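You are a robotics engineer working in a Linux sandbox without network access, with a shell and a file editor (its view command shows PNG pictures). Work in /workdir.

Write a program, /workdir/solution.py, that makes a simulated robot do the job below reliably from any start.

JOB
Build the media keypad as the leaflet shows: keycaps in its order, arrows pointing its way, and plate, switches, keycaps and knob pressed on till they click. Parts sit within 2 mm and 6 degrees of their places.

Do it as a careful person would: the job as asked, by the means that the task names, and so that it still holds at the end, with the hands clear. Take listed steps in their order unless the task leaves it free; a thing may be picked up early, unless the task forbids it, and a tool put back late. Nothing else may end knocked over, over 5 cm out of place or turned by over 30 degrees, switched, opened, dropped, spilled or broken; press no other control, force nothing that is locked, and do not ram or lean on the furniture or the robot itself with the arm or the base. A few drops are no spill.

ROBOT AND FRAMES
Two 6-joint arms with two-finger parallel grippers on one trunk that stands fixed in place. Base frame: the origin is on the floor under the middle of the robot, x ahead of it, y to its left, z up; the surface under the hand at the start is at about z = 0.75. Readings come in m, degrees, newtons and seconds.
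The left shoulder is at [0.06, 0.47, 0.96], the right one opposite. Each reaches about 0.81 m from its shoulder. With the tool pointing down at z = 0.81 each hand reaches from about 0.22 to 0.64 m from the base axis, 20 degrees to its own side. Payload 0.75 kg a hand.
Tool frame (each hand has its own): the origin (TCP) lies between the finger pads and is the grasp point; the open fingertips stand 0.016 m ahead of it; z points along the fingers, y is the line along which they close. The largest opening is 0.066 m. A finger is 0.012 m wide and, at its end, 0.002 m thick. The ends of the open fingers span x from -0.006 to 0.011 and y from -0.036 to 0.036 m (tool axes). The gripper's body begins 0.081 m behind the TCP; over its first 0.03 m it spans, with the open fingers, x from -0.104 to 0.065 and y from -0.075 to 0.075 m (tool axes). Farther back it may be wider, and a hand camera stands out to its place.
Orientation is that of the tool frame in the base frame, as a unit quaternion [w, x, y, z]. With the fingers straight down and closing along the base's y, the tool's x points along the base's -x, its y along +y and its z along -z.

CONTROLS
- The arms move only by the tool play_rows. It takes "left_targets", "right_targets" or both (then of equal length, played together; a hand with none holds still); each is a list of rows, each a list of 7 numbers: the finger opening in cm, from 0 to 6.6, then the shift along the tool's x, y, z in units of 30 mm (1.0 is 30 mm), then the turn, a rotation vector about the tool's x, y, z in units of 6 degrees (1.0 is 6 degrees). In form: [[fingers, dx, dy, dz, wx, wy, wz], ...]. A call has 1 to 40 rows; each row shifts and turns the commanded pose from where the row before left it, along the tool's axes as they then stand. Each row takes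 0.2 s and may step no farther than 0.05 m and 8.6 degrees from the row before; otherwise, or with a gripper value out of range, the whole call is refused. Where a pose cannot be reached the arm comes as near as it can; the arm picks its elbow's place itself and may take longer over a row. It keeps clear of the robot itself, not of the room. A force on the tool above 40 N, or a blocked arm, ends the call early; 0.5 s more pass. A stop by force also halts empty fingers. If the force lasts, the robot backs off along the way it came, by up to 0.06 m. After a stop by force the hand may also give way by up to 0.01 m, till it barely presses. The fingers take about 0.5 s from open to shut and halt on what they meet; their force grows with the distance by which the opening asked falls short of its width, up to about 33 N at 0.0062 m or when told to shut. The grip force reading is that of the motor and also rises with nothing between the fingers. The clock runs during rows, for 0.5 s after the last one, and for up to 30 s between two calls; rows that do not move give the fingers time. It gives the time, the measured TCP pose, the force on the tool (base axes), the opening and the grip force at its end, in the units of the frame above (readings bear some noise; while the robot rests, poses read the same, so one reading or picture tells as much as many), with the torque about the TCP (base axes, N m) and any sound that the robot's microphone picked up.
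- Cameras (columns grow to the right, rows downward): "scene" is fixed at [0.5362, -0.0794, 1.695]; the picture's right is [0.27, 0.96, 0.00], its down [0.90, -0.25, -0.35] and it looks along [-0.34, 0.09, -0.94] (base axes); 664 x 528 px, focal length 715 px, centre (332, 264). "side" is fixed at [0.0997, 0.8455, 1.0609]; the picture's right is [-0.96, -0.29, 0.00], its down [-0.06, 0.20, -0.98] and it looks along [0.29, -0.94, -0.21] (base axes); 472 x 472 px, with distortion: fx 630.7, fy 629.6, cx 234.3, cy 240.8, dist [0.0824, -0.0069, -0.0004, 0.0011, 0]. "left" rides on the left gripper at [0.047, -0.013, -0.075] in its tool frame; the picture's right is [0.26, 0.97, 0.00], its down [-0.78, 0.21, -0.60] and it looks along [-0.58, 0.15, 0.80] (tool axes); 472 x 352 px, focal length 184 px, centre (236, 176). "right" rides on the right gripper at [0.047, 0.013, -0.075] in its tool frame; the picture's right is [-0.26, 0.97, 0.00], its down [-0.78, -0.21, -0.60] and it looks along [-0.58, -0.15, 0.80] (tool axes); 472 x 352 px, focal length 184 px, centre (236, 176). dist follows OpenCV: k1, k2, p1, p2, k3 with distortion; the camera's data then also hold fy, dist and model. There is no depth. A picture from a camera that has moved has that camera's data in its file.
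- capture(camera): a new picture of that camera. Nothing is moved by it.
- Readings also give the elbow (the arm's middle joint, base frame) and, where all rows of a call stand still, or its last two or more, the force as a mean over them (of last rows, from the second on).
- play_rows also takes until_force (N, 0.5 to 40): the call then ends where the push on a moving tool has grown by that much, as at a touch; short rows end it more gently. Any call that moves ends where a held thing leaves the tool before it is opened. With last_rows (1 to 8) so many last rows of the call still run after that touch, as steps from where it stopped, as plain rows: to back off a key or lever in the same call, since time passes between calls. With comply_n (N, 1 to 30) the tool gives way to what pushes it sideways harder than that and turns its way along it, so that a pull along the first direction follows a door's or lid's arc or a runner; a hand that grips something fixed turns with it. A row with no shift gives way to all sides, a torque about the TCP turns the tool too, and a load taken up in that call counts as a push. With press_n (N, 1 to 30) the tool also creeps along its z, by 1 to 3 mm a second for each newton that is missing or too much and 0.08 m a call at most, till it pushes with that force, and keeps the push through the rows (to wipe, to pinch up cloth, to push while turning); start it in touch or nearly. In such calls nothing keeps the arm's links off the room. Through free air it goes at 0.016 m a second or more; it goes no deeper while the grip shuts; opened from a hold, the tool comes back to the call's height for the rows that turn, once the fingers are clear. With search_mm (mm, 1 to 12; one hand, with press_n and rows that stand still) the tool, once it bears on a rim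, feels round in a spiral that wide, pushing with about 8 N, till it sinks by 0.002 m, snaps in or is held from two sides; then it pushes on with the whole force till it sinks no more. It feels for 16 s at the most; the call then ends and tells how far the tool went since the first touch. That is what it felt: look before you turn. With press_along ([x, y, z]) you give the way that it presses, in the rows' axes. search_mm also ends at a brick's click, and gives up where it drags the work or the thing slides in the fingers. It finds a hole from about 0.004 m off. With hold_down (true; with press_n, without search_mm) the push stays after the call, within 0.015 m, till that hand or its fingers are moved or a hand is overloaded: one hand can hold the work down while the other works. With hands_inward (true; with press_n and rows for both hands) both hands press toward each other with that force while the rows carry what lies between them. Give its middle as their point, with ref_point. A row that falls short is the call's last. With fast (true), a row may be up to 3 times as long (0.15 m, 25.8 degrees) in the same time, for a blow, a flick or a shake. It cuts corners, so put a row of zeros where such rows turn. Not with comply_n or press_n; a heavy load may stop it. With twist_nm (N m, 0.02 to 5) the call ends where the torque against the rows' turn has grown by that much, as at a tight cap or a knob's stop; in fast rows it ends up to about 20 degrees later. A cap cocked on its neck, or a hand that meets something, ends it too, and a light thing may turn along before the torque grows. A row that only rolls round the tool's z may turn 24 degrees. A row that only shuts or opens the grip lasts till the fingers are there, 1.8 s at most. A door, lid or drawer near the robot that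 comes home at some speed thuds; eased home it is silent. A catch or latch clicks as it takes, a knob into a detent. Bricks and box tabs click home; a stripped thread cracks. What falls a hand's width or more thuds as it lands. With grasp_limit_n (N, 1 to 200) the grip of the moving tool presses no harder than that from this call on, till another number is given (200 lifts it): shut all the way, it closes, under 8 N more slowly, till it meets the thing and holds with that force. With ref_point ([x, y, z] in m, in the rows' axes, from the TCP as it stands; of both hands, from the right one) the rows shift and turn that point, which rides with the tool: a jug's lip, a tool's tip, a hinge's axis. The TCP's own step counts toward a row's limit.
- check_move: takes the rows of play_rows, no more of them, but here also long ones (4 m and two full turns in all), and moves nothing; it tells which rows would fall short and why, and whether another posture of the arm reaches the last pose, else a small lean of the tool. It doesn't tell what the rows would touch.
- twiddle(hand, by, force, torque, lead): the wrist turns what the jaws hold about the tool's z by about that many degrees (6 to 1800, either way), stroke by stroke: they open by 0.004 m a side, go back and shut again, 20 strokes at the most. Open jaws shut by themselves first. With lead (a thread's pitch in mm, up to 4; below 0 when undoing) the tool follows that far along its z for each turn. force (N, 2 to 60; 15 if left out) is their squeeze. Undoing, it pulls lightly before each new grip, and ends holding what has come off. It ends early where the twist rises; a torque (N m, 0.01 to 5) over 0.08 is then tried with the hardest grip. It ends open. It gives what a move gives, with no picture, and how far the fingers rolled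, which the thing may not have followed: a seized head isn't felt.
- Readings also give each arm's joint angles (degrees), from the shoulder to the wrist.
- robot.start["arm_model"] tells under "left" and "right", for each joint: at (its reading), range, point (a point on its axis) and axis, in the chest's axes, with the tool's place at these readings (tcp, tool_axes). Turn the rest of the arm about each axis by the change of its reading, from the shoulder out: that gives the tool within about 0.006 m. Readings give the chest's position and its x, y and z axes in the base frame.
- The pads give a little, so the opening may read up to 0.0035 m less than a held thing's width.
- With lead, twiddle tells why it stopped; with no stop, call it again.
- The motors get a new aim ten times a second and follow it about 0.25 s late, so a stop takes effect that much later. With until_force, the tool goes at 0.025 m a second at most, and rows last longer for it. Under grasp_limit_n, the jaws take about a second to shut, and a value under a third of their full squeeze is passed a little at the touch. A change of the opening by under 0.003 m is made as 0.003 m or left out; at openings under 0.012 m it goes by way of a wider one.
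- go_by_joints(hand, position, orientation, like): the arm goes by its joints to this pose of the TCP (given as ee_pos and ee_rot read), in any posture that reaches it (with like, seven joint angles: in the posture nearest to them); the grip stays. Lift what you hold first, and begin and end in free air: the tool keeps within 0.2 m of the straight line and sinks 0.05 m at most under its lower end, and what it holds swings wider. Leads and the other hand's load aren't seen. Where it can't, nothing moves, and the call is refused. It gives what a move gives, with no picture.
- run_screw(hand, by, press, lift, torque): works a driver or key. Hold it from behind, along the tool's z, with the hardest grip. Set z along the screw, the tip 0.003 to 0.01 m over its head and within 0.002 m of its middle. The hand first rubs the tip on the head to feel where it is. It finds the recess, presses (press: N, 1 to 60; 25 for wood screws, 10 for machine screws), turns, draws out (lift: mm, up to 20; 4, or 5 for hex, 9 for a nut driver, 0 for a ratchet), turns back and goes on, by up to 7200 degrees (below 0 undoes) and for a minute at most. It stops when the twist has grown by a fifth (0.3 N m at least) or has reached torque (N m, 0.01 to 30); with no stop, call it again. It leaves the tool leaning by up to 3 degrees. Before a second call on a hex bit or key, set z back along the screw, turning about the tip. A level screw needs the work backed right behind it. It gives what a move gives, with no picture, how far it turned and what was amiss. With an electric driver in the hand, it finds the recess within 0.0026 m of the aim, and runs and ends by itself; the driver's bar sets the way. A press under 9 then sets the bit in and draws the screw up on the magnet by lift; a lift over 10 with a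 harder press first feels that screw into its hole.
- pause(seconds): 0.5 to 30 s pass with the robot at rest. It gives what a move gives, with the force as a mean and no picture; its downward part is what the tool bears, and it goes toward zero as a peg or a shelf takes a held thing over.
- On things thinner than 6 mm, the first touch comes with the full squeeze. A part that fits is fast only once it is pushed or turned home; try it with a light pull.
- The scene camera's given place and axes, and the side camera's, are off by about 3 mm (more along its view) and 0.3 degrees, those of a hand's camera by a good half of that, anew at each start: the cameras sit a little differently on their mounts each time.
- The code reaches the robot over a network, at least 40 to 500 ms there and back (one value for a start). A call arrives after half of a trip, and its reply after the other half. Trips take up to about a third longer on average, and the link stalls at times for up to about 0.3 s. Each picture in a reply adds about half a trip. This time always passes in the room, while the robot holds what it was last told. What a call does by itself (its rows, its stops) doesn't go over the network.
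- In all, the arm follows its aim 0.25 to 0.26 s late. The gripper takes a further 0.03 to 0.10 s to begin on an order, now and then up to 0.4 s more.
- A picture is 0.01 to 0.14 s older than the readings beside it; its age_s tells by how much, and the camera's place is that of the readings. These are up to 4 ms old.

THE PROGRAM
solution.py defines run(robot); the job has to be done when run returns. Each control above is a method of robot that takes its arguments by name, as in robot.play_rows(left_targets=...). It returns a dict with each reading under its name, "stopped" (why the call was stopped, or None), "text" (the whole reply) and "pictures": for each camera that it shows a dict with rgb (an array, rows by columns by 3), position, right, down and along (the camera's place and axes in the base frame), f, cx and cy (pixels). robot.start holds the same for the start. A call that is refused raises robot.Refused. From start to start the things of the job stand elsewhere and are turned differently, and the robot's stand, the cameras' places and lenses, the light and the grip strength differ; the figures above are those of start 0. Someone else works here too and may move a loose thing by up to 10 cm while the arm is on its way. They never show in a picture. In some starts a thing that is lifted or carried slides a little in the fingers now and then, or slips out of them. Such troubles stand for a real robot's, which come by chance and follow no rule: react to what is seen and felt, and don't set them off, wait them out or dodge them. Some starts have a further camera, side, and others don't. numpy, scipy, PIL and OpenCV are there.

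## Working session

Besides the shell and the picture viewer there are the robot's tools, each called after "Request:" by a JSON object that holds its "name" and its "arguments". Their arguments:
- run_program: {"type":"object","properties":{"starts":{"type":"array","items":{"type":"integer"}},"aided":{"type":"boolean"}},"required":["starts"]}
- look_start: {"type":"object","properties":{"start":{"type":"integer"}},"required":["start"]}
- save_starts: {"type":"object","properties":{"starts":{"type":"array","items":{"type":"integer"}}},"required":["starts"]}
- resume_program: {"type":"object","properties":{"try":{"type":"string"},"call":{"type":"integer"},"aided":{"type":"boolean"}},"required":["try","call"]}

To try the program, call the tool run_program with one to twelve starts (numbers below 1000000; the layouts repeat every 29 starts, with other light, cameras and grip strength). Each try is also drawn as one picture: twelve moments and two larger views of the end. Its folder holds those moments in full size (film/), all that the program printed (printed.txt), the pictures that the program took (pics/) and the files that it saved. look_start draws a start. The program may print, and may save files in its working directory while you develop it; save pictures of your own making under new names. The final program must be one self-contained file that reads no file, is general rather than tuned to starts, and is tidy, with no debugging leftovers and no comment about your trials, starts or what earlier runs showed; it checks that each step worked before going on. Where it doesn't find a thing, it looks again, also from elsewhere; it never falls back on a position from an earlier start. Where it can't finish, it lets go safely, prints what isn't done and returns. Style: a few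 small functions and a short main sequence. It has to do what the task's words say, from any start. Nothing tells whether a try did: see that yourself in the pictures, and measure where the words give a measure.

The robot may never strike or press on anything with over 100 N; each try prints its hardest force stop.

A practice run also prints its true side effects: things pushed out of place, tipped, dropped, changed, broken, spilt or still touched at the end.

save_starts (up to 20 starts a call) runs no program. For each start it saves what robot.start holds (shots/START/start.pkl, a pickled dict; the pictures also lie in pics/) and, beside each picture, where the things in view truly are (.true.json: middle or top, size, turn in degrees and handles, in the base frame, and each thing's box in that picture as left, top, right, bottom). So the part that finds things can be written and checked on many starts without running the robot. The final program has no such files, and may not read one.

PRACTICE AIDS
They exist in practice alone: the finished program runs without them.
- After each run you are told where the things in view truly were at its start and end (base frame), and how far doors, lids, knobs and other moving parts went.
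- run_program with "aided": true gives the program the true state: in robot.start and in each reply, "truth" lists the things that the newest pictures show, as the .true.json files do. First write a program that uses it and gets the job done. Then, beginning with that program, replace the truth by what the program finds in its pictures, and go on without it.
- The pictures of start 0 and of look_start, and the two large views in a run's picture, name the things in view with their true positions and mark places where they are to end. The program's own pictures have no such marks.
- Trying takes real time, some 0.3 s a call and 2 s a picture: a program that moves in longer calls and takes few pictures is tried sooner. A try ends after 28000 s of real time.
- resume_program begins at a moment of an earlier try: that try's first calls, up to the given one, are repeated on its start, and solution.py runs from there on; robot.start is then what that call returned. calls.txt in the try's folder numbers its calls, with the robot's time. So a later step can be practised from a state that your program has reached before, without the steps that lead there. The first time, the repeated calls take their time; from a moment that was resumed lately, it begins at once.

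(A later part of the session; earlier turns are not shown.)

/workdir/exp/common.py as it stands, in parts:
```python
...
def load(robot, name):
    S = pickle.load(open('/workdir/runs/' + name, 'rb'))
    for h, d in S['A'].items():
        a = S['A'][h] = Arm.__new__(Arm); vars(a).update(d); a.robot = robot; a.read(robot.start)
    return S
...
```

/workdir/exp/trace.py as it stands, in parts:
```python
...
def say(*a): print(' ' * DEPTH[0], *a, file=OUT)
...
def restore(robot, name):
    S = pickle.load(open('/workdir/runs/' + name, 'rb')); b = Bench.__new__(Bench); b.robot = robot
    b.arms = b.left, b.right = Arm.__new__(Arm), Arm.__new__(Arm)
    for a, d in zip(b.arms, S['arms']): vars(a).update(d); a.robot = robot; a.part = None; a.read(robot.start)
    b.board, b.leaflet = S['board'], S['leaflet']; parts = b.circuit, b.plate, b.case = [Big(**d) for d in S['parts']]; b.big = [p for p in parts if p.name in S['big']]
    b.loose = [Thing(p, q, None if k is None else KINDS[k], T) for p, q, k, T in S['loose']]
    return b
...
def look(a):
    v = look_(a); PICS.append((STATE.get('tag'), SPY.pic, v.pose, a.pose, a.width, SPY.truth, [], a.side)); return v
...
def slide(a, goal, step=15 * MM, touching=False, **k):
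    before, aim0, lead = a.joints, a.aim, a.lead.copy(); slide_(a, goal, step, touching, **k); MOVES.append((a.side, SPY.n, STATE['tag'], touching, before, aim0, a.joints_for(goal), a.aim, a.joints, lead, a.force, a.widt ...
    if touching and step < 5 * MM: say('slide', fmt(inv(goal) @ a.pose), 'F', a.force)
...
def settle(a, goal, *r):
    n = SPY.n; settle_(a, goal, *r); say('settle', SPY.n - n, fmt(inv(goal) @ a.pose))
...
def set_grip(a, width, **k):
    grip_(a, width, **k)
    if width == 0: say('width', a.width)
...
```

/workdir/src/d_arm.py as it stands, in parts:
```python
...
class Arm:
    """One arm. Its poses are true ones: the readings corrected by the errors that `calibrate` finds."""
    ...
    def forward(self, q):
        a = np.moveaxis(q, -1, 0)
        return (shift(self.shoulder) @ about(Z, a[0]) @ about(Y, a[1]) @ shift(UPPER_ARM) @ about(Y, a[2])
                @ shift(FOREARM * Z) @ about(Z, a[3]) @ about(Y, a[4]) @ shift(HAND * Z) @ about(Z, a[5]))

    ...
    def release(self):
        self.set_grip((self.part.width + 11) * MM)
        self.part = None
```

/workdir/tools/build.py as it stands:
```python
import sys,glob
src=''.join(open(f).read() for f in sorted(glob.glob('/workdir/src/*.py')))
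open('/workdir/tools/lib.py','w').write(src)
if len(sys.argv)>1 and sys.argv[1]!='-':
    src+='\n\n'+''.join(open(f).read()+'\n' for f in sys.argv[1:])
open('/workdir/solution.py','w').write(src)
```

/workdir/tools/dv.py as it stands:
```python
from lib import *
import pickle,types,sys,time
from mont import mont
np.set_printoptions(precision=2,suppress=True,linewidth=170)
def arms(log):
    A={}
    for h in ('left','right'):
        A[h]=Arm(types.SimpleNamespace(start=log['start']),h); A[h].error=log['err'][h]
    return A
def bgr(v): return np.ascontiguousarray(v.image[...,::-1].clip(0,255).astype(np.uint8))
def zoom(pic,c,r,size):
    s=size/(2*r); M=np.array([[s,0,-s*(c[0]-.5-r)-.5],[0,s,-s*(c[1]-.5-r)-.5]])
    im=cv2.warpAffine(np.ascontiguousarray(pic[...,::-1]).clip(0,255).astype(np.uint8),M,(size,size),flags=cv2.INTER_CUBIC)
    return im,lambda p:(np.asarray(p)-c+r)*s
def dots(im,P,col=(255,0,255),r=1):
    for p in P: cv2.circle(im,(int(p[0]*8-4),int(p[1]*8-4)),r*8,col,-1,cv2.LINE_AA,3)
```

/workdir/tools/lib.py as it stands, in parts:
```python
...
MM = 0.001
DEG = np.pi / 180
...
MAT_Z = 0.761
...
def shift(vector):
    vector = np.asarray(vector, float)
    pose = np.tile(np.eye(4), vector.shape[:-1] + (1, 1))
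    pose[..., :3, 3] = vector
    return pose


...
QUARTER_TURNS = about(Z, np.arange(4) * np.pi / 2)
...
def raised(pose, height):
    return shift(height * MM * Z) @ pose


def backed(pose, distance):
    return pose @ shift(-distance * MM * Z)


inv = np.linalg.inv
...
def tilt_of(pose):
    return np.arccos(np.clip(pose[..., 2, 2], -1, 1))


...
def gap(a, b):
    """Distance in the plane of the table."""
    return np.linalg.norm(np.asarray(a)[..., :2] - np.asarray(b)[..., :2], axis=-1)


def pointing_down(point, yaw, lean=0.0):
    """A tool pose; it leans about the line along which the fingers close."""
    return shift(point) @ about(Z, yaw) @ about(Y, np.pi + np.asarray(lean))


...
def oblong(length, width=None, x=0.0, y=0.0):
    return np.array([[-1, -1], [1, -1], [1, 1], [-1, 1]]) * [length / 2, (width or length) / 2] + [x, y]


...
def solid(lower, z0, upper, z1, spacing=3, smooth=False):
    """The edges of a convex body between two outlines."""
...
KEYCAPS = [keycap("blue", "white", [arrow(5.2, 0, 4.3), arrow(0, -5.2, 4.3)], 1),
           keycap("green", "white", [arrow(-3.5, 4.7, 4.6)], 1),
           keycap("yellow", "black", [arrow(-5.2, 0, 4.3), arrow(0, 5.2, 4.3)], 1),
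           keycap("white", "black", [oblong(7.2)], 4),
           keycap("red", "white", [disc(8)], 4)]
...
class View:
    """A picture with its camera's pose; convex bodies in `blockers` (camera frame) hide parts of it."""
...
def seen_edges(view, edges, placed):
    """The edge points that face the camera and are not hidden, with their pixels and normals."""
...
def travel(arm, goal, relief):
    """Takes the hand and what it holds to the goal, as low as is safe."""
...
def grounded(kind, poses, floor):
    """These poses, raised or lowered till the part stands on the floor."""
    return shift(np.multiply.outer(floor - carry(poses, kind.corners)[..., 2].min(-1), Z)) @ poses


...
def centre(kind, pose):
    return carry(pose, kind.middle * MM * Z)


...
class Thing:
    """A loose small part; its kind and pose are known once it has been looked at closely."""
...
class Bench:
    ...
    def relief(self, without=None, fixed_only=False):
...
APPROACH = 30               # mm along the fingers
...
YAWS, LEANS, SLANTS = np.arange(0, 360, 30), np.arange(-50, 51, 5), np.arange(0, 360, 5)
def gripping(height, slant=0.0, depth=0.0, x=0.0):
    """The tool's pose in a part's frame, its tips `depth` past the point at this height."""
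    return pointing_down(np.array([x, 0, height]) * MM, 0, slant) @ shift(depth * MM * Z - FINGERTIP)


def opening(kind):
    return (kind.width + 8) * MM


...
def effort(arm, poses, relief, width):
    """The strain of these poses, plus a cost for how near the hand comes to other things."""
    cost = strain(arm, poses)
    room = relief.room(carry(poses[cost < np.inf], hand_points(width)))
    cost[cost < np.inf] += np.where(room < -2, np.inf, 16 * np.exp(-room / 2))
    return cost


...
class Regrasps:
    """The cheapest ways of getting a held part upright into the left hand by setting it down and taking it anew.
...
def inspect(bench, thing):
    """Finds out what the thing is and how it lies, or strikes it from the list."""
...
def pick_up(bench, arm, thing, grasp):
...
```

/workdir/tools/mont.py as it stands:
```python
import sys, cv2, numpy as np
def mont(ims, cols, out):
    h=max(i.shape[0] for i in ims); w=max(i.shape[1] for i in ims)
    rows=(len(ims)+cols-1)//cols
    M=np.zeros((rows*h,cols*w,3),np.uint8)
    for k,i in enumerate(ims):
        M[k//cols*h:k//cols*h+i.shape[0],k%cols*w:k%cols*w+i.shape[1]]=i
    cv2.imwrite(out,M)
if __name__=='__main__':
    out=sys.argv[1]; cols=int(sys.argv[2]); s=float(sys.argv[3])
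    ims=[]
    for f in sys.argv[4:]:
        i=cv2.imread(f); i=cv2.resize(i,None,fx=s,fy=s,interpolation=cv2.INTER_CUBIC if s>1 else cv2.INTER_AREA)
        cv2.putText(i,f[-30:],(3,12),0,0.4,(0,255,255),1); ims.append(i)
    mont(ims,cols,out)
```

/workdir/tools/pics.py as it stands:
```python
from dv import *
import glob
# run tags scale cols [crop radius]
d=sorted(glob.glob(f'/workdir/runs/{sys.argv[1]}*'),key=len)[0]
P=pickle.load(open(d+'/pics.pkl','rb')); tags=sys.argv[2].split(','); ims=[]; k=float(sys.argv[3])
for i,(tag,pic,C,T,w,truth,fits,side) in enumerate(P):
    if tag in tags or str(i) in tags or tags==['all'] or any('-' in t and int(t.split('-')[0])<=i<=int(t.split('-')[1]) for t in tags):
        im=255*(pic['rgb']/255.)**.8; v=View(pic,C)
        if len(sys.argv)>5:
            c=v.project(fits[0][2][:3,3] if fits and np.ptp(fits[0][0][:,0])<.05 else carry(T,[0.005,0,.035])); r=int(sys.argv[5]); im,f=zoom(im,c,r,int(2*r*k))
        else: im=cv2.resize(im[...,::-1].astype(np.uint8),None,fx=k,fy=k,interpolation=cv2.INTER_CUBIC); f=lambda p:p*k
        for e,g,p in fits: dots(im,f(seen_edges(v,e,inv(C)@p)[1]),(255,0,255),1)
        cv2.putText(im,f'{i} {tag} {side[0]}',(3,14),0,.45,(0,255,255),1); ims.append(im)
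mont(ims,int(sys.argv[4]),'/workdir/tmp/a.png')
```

View /workdir/tmp/a.png

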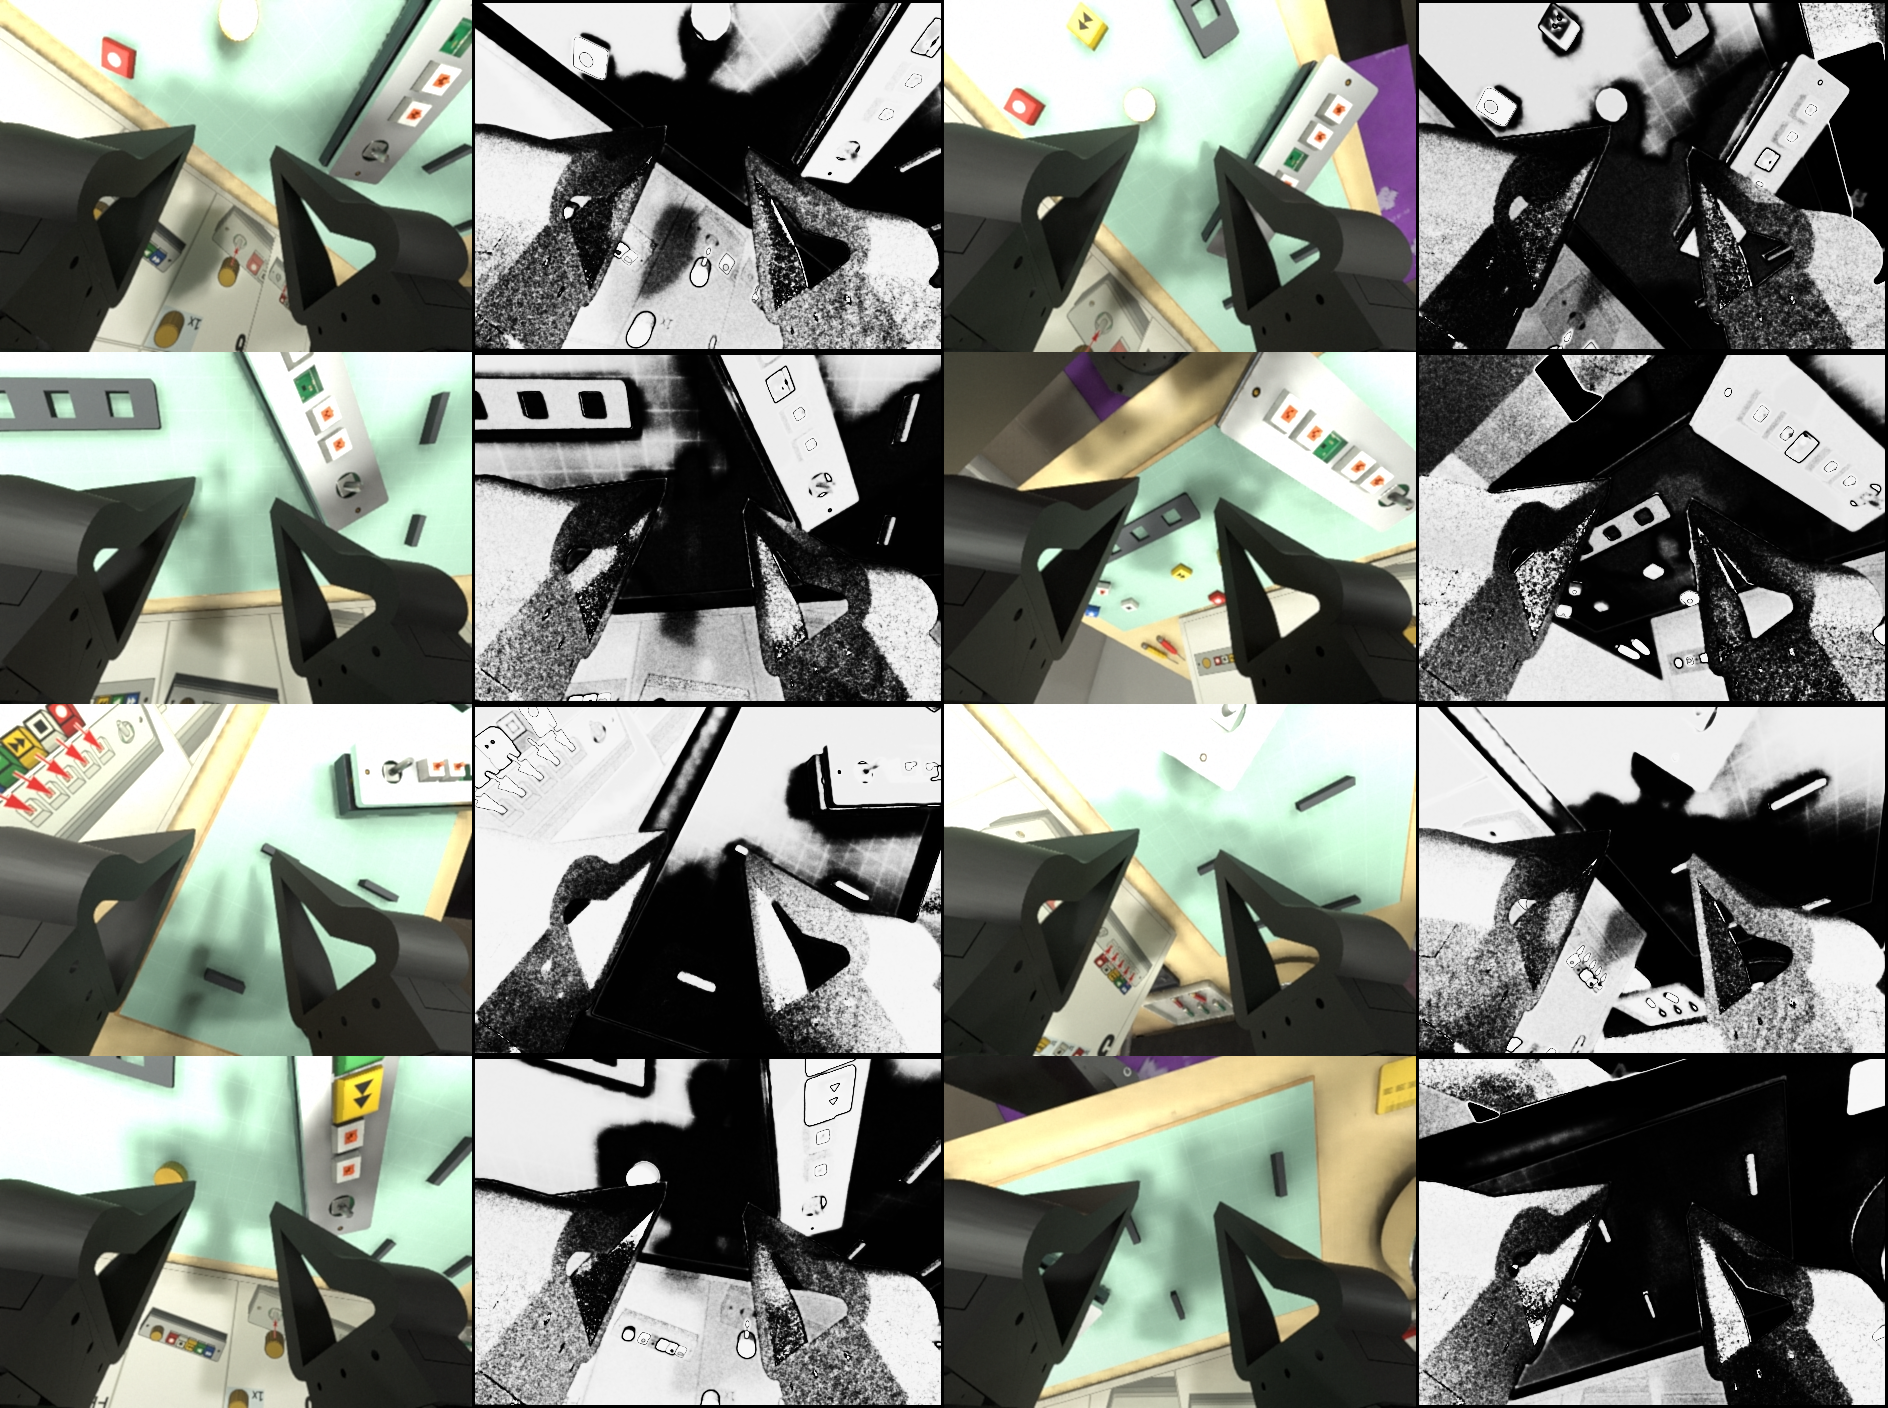

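```bash
cd /workdir && grep -n "robot's body" runs/031_start1/out.txt | head -3 | cut -c1-420; ls runs/031_start7 | head -30; cat > exp/e13.py <<'E'
def tr(arm, tag, near):
    arm.look(); PICS[-1] = (tag,) + PICS[-1][1:]
    ts = [t for t in (SPY.truth or []) if t['name'] == 'keycap' and gap(np.array(t['centre']), near) < .03]
    say(tag, [(t['centre'], t['tilt']) for t in ts], 'F', arm.force, 'w', arm.width)

def main(robot):
    b = restore(robot, '031_start7/ck44.pkl'); kind = KEYCAPS[3]
    b.loose = [t for t in b.loose]
    thing = min(b.loose, key=lambda t: gap(t.point, [.497, -.265])); inspect(b, thing)
    for tilt, extra in ((98, 0), (90, 0), (94, 1.5), (102, 1.5)):
        arm = b.right; relief = b.relief(without=thing)
        grasps = QUARTER_TURNS @ gripping(kind.middle, 138 * DEG)
        costs = effort(arm, thing.pose @ grasps, relief, opening(kind)); say('costs', costs)
        pick_up(b, arm, thing, grasps[np.argmin(costs)])
        held = arm.held; slant = np.arctan2(held[0, 2], -held[2, 2]) / DEG; say('slant', slant)
        R = Regrasps(b, kind, b.relief())
        lean = slant - np.sign(slant) * tilt
        costs = R.efforts[1][:, :, np.argmin(abs(LEANS - lean))]; spot, yaw = np.unravel_index(np.argmin(costs), costs.shape)
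        tool = pointing_down(R.spots[spot], YAWS[yaw] * DEG, lean * DEG)
        pose = grounded(kind, shift(tool[:3, 3] - centre(kind, tool @ held)) @ tool @ held, MAT_Z); say('plan tilt', tilt_of(pose) / DEG, 'lean', lean, costs.min())
        goal = pose @ inv(held); c = centre(kind, pose)
        travel(arm, raised(goal, 25), b.relief())
        arm.slide(raised(goal, 8)); arm.settle(raised(goal, 4), MM); tr(arm, 'above', c)
        arm.slide(raised(goal, -extra), 1.5 * MM, touching=True); tr(arm, 'down', c)
        arm.release(); tr(arm, 'released', c)
        arm.slide(backed(goal, APPROACH), touching=True); tr(arm, 'away', c)
        thing = Thing(c, None, kind); b.loose.append(thing); inspect(b, thing)
        if tilt_of(thing.pose) < 150 * DEG: break
E
python3 tools/build.py exp/trace.py exp/e13.py
```

```text
1803:   !! 2271 ["left hand out of reach, approached as far as the arm can: row 1 (row 1: the arm would meet the robot's body; short by 0.011 m and 1.0 degrees)"] None [0.2, -1.3, 3.2]
1804:   !! 2273 ["left hand out of reach, approached as far as the arm can: row 1 (row 1: the arm would meet the robot's body; short by 0.005 m and 1.0 degrees)"] None [-1.6, 7.0, 3.6]
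1805:   !! 2274 ["left hand out of reach, approached as far as the arm can: row 1 (row 1: the arm would meet the robot's body; short by 0.004 m and 0.0 degrees)"] None [-1.7, 5.9, 4.4]
calls.txt
ck1071.pkl
ck116.pkl
ck1215.pkl
ck1277.pkl
ck1296.pkl
ck1492.pkl
ck1536.pkl
ck1621.pkl
ck1682.pkl
ck1733.pkl
ck1769.pkl
ck1945.pkl
ck2116.pkl
ck293.pkl
ck44.pkl
ck446.pkl
ck629.pkl
ck63.pkl
ck671.pkl
ck742.pkl
ck78.pkl
ck886.pkl
ck929.pkl
film
film.png
moves.pkl
out.txt
pics
pics.pkl
```

Request:
{"name": "resume_program", "arguments": {"try": "031_start7", "call": 44, "aided": true}}

```text
start 7: the program ran to its end; ended at 133 s after 39 calls; force stops 0; side effects: none; picture: runs/032_start7/film.png
truly, at the start (base frame, m): keypad case middle [0.435, 0.08, 0.774], turned 15.0 degrees; keypad circuit board middle [0.485, 0.255, 0.779], turned -90.0 degrees; switch plate middle [0.395, 0.255, 0.771], turned -90.0 degrees; key switch middle [0.483, 0.008, 0.768], turned 9.0 degrees; key switch middle [0.429, -0.207, 0.768], turned 143.0 degrees; key switch middle [0.476, -0.167, 0.768], turned 74.0 degrees; key switch middle [0.511, -0.041, 0.768], turned 164.0 degrees; key switch middle [0.42, -0.014, 0.768], turned 117.0 degrees; keycap middle [0.56, -0.099, 0.754], turned 0.0 degrees; keycap middle [0.46, -0.103, 0.765], turned -54.0 degrees; keycap middle [0.532, 0.009, 0.765], turned 21.0 degrees; keycap middle [0.497, -0.265, 0.754], turned -58.0 degrees; keycap middle [0.343, -0.085, 0.765], turned 69.0 degrees; knurled knob middle [0.385, -0.221, 0.769], turned 117.0 degrees; project board middle [0.44, 0.06, 0.759], turned -90.0 degrees; precision screwdriver middle [0.673, -0.222, 0.756], turned -6.0 degrees
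truly, at the end (base frame, m): keypad case middle [0.435, 0.08, 0.774], turned 15.0 degrees; keypad circuit board middle [0.485, 0.255, 0.779], turned -90.0 degrees; switch plate middle [0.395, 0.255, 0.771], turned -90.0 degrees; key switch middle [0.483, 0.008, 0.768], turned 9.0 degrees; key switch middle [0.429, -0.207, 0.768], turned 143.0 degrees; key switch middle [0.476, -0.167, 0.768], turned 74.0 degrees; key switch middle [0.511, -0.041, 0.768], turned 164.0 degrees; key switch middle [0.42, -0.014, 0.768], turned 117.0 degrees; keycap middle [0.56, -0.099, 0.754], turned 0.0 degrees; keycap middle [0.46, -0.103, 0.765], turned -54.0 degrees; keycap middle [0.532, 0.009, 0.765], turned 21.0 degrees; keycap middle [0.463, -0.197, 0.765], turned 120.0 degrees; keycap middle [0.343, -0.085, 0.765], turned 69.0 degrees; knurled knob middle [0.385, -0.221, 0.769], turned 117.0 degrees; precision screwdriver middle [0.673, -0.222, 0.756], turned -6.0 degrees; precision screwdriver middle [0.683, -0.254, 0.756], turned 3.0 degrees
#39 the white keycap is no longer where it was
GAVE UP the white keycap is no longer where it was
```

```bash
cd /workdir && cat runs/032_start7/out.txt | cut -c1-170; cd tools; python3 pics.py 032_start7 all 2.6 4 75
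```

```text
 > inspect #0 t0  Thing(None [ 501. -262.  756.])
  pic1 white  0.86 T179 | white  0.79 T179 | white  0.68 T178 | white  0.68 T179 | white  0.68 T173
 < Thing(white keycap [ 502. -261.  755.] T179) True
 costs [45.56   inf  2.17   inf]
 > pick_up #5 t77  right Thing(white keycap [ 502. -261.  755.] T179)
  pick_up pic2 q0.50 [-0.8 0.6 -0.0 0.1 -0.2 2.5]
  settle 5 [0.2 -2.3 -2.2 0.3 0.3 -0.2]
  slide [1.0 -0.4 -0.6 0.1 -0.1 0.1] F [ 6.2 -1.3  5.5]
  settle 2 [0.1 -0.3 -0.9 0.0 0.1 -0.1]
  width 0.017
  measure_held pic3 q0.52 [1.2 0.5 -0.9 0.1 -0.8 0.4]
 slant 137.1151214142144
 plan tilt 97.99999994747304 lean 39.1151214142144 1.9426852007347757
 settle 2 [0.2 -0.3 0.8 -0.1 -0.1 0.0]
 above [([0.467, -0.208, 0.771], 94)] F [11.6  3.5 -6. ] w 0.017
 slide [1.5 0.9 -2.1 -0.2 -0.1 0.0] F [-12.7  -3.4   5.8]
 down [([0.469, -0.207, 0.77], 94)] F [-12.7  -3.4   5.8] w 0.017
 released [([0.463, -0.197, 0.765], 180)] F [-7.2 -1.1  3.8] w 0.029
 away [([0.463, -0.197, 0.765], 180)] F [ 0.3  0.8 -6.3] w 0.029
 > inspect #32 t119  Thing(white keycap [ 474. -206.  769.])
  pic9 white  0.90 T179 | white  0.89 T179 | white  0.74 T171 | white  0.73 T171 | white  0.68 T0
 < Thing(white keycap [ 468. -193.  766.] T179) False
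 costs [  inf   inf 11.81   inf]
 > pick_up #36 t125  right Thing(white keycap [ 468. -193.  766.] T179)
  pick_up pic10 q0.52 [-0.2 0.5 -0.1 -0.1 -0.6 1.1]
  TROUBLE the white keycap is no longer where it was
 end #39 t132 cpu 4 pics 11
```

View /workdir/tmp/a.png

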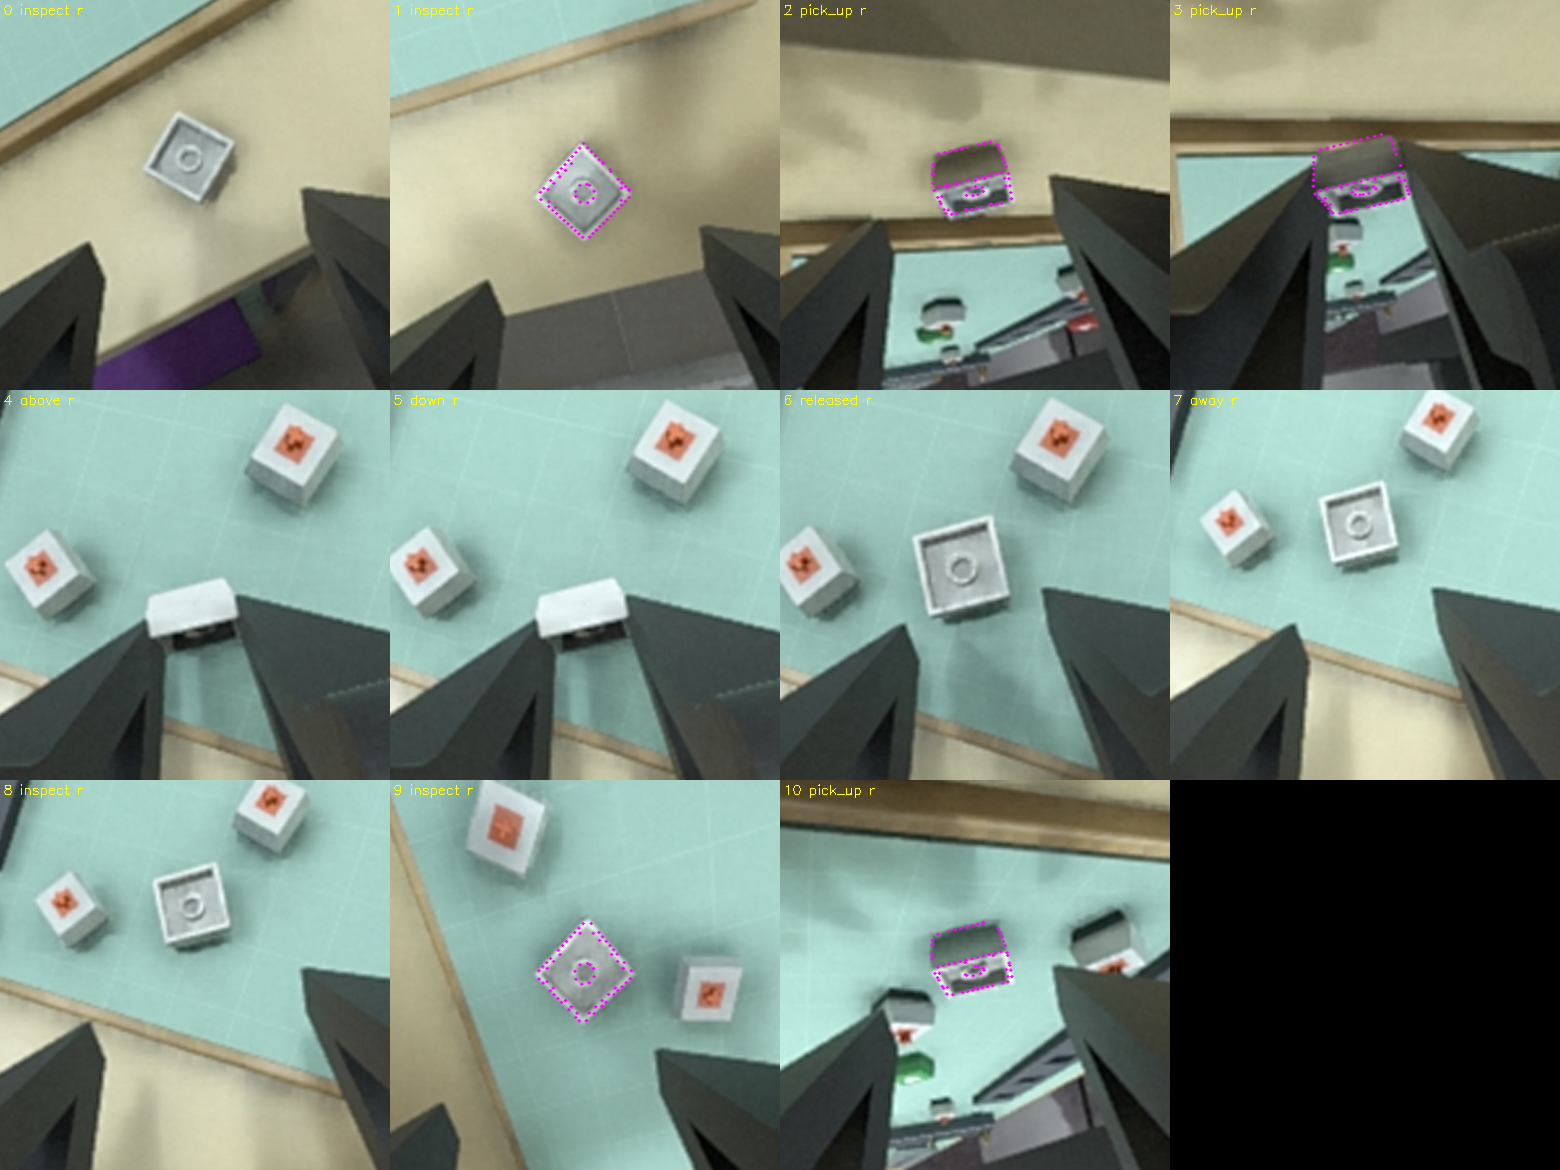

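```bash
cd /workdir && cat > exp/e13.py <<'E'
def tr(arm, tag, near):
    arm.look(); PICS[-1] = (tag,) + PICS[-1][1:]
    ts = [t for t in (SPY.truth or []) if t['name'] == 'keycap' and gap(np.array(t['centre']), near) < .03]
    say(tag, [(t['centre'], t['tilt']) for t in ts], 'F', arm.force, 'w', arm.width)
    return ts[0]

def main(robot):
    b = restore(robot, '031_start7/ck44.pkl'); kind = KEYCAPS[3]
    thing = min(b.loose, key=lambda t: gap(t.point, [.497, -.265])); inspect(b, thing)
    for tilt, extra in ((99, 1), (103, 1), (88, 1), (82, 1), (97, 1)):
        arm = b.right; relief = b.relief(without=thing)
        grasps = np.concatenate([QUARTER_TURNS @ gripping(kind.middle, s * DEG) for s in ((138, -138) if tilt > 90 else (130, -135))])
        costs = effort(arm, thing.pose @ grasps, relief, opening(kind)); say('costs', costs)
        pick_up(b, arm, thing, grasps[np.argmin(costs)])
        held = arm.held; slant = np.arctan2(held[0, 2], -held[2, 2]) / DEG; say('slant', slant)
        R = Regrasps(b, kind, b.relief())
        lean = slant - np.sign(slant) * tilt
        costs = R.efforts[1][:, :, np.argmin(abs(LEANS - lean))]; spot, yaw = np.unravel_index(np.argmin(costs), costs.shape)
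        tool = pointing_down(R.spots[spot], YAWS[yaw] * DEG, lean * DEG)
        pose = grounded(kind, shift(tool[:3, 3] - centre(kind, tool @ held)) @ tool @ held, MAT_Z); say('plan tilt', tilt_of(pose) / DEG, 'lean', lean, costs.min())
        goal = pose @ inv(held); c = centre(kind, pose)
        travel(arm, raised(goal, 25), b.relief())
        arm.slide(raised(goal, 8)); arm.settle(raised(goal, 4), MM)
        arm.slide(raised(goal, -extra), 1.5 * MM, touching=True); tr(arm, 'down', c)
        arm.set_grip(.021); tr(arm, 'eased', c)
        arm.release(); t = tr(arm, 'released', c)
        arm.slide(backed(goal, APPROACH), touching=True)
        thing = Thing(np.array(t['centre']), None, kind); b.loose.append(thing); inspect(b, thing)
        if tilt_of(thing.pose) < 150 * DEG: break
E
python3 tools/build.py exp/trace.py exp/e13.py
```

```text
(no output)
```

Request:
{"name": "resume_program", "arguments": {"try": "031_start7", "call": 44, "aided": true}}

```text
start 7: the program ran to its end; ended at 290 s after 142 calls; force stops 0; side effects: none; picture: runs/033_start7/film.png
truly, at the start (base frame, m): keypad case middle [0.435, 0.08, 0.774], turned 15.0 degrees; keypad circuit board middle [0.485, 0.255, 0.779], turned -90.0 degrees; switch plate middle [0.395, 0.255, 0.771], turned -90.0 degrees; key switch middle [0.483, 0.008, 0.768], turned 9.0 degrees; key switch middle [0.429, -0.207, 0.768], turned 143.0 degrees; key switch middle [0.476, -0.167, 0.768], turned 74.0 degrees; key switch middle [0.511, -0.041, 0.768], turned 164.0 degrees; key switch middle [0.42, -0.014, 0.768], turned 117.0 degrees; keycap middle [0.56, -0.099, 0.754], turned 0.0 degrees; keycap middle [0.46, -0.103, 0.765], turned -54.0 degrees; keycap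 middle [0.532, 0.009, 0.765], turned 21.0 degrees; keycap middle [0.497, -0.265, 0.754], turned -58.0 degrees; keycap middle [0.343, -0.085, 0.765], turned 69.0 degrees; knurled knob middle [0.385, -0.221, 0.769], turned 117.0 degrees; project board middle [0.44, 0.06, 0.759], turned -90.0 degrees; precision screwdriver middle [0.673, -0.222, 0.756], turned -6.0 degrees
truly, at the end (base frame, m): keypad case middle [0.435, 0.08, 0.774], turned 15.0 degrees; keypad circuit board middle [0.485, 0.255, 0.779], turned -90.0 degrees; switch plate middle [0.395, 0.255, 0.771], turned -90.0 degrees; key switch middle [0.483, 0.008, 0.768], turned 9.0 degrees; key switch middle [0.429, -0.207, 0.768], turned 143.0 degrees; key switch middle [0.476, -0.167, 0.768], turned 74.0 degrees; key switch middle [0.511, -0.041, 0.768], turned 164.0 degrees; key switch middle [0.42, -0.014, 0.768], turned 117.0 degrees; keycap middle [0.56, -0.099, 0.754], turned 0.0 degrees; keycap middle [0.46, -0.103, 0.765], turned -54.0 degrees; keycap middle [0.532, 0.009, 0.765], turned 21.0 degrees; keycap middle [0.464, -0.201, 0.765], turned 119.0 degrees; keycap middle [0.343, -0.085, 0.765], turned 69.0 degrees; knurled knob middle [0.385, -0.221, 0.769], turned 117.0 degrees; precision screwdriver middle [0.673, -0.222, 0.756], turned -6.0 degrees; precision screwdriver middle [0.683, -0.254, 0.756], turned 3.0 degrees
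```

```bash
cd /workdir && grep -E "slant|plan|down|eased|released|!!|costs|end" runs/033_start7/out.txt | cut -c1-200
```

```text
 costs [18.07   inf  2.18   inf   inf   inf   inf   inf]
 slant 135.90265949864508
 plan tilt 98.99996915551775 lean 36.90265949864508 1.4957262014266022
 down [([0.428, -0.154, 0.77], 102)] F [-6.2 -7.9  5.7] w 0.017
 eased [([0.437, -0.159, 0.765], 180)] F [-1.8 -1.6 -1.1] w 0.0211
 released [([0.437, -0.159, 0.765], 180)] F [ 0.7 -0.1  0.1] w 0.029
 costs [ 4.04  4.85  2.13   inf  2.13   inf 12.75  5.19]
 slant 133.483506312965
 plan tilt 102.99956302964563 lean 30.483506312965005 1.1206909895601855
 down [([0.427, -0.156, 0.77], 106)] F [-0.9 -0.9  5.7] w 0.017
 eased [([0.436, -0.161, 0.765], 180)] F [ 3.5  4.2 -0.4] w 0.0211
 released [([0.436, -0.161, 0.765], 180)] F [-1.5 -1.6 -0.7] w 0.029
 costs [10.97   inf  6.43   inf  2.38   inf   inf   inf]
 slant -138.06729273604597
 plan tilt 88.00001180816885 lean -50.06729273604597 2.9459274851113144
 down [([0.466, -0.211, 0.77], 85)] F [-7.8 -2.5  6.7] w 0.017
 eased [([0.46, -0.199, 0.765], 180)] F [-7.6 -2.3  3.6] w 0.0211
 released [([0.46, -0.199, 0.765], 180)] F [-4.4 -0.3  4.3] w 0.029
 costs [ inf  inf 4.17  inf 3.65  inf  inf  inf]
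 slant -136.68898481329035
 plan tilt 82.00143129678199 lean -54.68898481329035 2.9459274851113144
 down [([0.47, -0.211, 0.771], 81)] F [-11.2  -3.6   6.7] w 0.017
 eased [([0.463, -0.199, 0.765], 180)] F [-7.5 -1.8  4.7] w 0.0211
 released [([0.463, -0.199, 0.765], 180)] F [-10.1  -2.1   4.8] w 0.029
 costs [inf inf 3.4 inf 3.4 inf inf inf]
 slant 134.82992779115222
 plan tilt 96.9998471546679 lean 37.829927791152215 1.9426852007347757
 down [([0.469, -0.21, 0.77], 101)] F [-3.7 -0.5  6.8] w 0.017
 eased [([0.464, -0.201, 0.765], 180)] F [-5.  -2.   2.9] w 0.0211
 released [([0.464, -0.201, 0.765], 180)] F [-6.6 -0.9  2.6] w 0.029
 end #142 t289 cpu 10 pics 38
```

```bash
cd /workdir/tools && cat > t_st2.py <<'E'
from dv import *
import glob
d=sorted(glob.glob(f'/workdir/runs/031_start1*'),key=len)[0]
P=pickle.load(open(d+'/pics.pkl','rb')); S=pickle.load(open(d+'/ck1185.pkl','rb')); board=S['board']
E=np.vstack([solid(oblong(7,32,x,y),0,oblong(7,32,x,y),8,2) for x in (-245,-145) for y in (-45,45)])
ims=[]
for i in (302,208,210):
    tag,pic,C,T,w,truth,fits,side=P[i]; v=View(pic,C)
    im=cv2.resize(pic['rgb'][...,::-1],None,fx=2,fy=2,interpolation=cv2.INTER_CUBIC); dots(im,2*seen_edges(v,E,inv(C)@board)[1]); ims.append(im)
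im=cv2.imread('/workdir/runs/031_start1/film/'+sorted(__import__('os').listdir('/workdir/runs/031_start1/film'))[3]); ims.append(cv2.resize(im,(944,704)))
mont(ims,2,'/workdir/tmp/a.png')
M=pickle.load(open(d+'/moves.pkl','rb'))
a=Arm.__new__(Arm); vars(a).update(S['arms'][0])
for m in M:
    if 2268<=m[1]<=2276:
        T=a.forward(m[8]); print(m[1],m[8]/DEG,T[:3,3],T[:3,2],T[:3,0],backed(T,200)[:3,3], a.forward(m[7])[:3,3])
E
python3 t_st2.py
```

```text
2270 [-71.81  51.09  66.26  34.41  57.03  89.9 ] [ 0.33 -0.04  0.79] [ 0.5  -0.01 -0.86] [0.86 0.01 0.5 ] [ 0.23 -0.04  0.96] [ 0.33 -0.04  0.79]
2271 [-71.75  51.16  66.31  34.48  56.69  89.79] [ 0.33 -0.04  0.79] [ 0.5  -0.01 -0.86] [0.86 0.01 0.5 ] [ 0.23 -0.04  0.96] [ 0.32 -0.03  0.77]
2272 [-71.79  51.18  66.34  34.64  57.23  89.32] [ 0.33 -0.04  0.79] [ 0.5  -0.   -0.86] [0.86 0.02 0.5 ] [ 0.23 -0.04  0.96] [ 0.32 -0.03  0.77]
2273 [-71.79  51.18  66.34  34.64  57.23  89.32] [ 0.33 -0.04  0.79] [ 0.5  -0.   -0.86] [0.86 0.02 0.5 ] [ 0.23 -0.04  0.96] [ 0.32 -0.03  0.77]
2274 [-71.79  51.17  66.38  34.65  57.2   89.3 ] [ 0.33 -0.04  0.79] [ 0.5  -0.   -0.86] [0.86 0.02 0.5 ] [ 0.23 -0.04  0.96] [ 0.31 -0.03  0.77]
2275 [-71.79  51.17  66.38  34.65  57.2   89.3 ] [ 0.33 -0.04  0.79] [ 0.5  -0.   -0.86] [0.86 0.02 0.5 ] [ 0.23 -0.04  0.96] [ 0.31 -0.03  0.77]
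2276 [-71.65  51.64  66.04  34.69  57.41  89.21] [ 0.33 -0.04  0.79] [ 0.5   0.   -0.86] [0.86 0.02 0.5 ] [ 0.23 -0.04  0.96] [ 0.31 -0.03  0.76]
```

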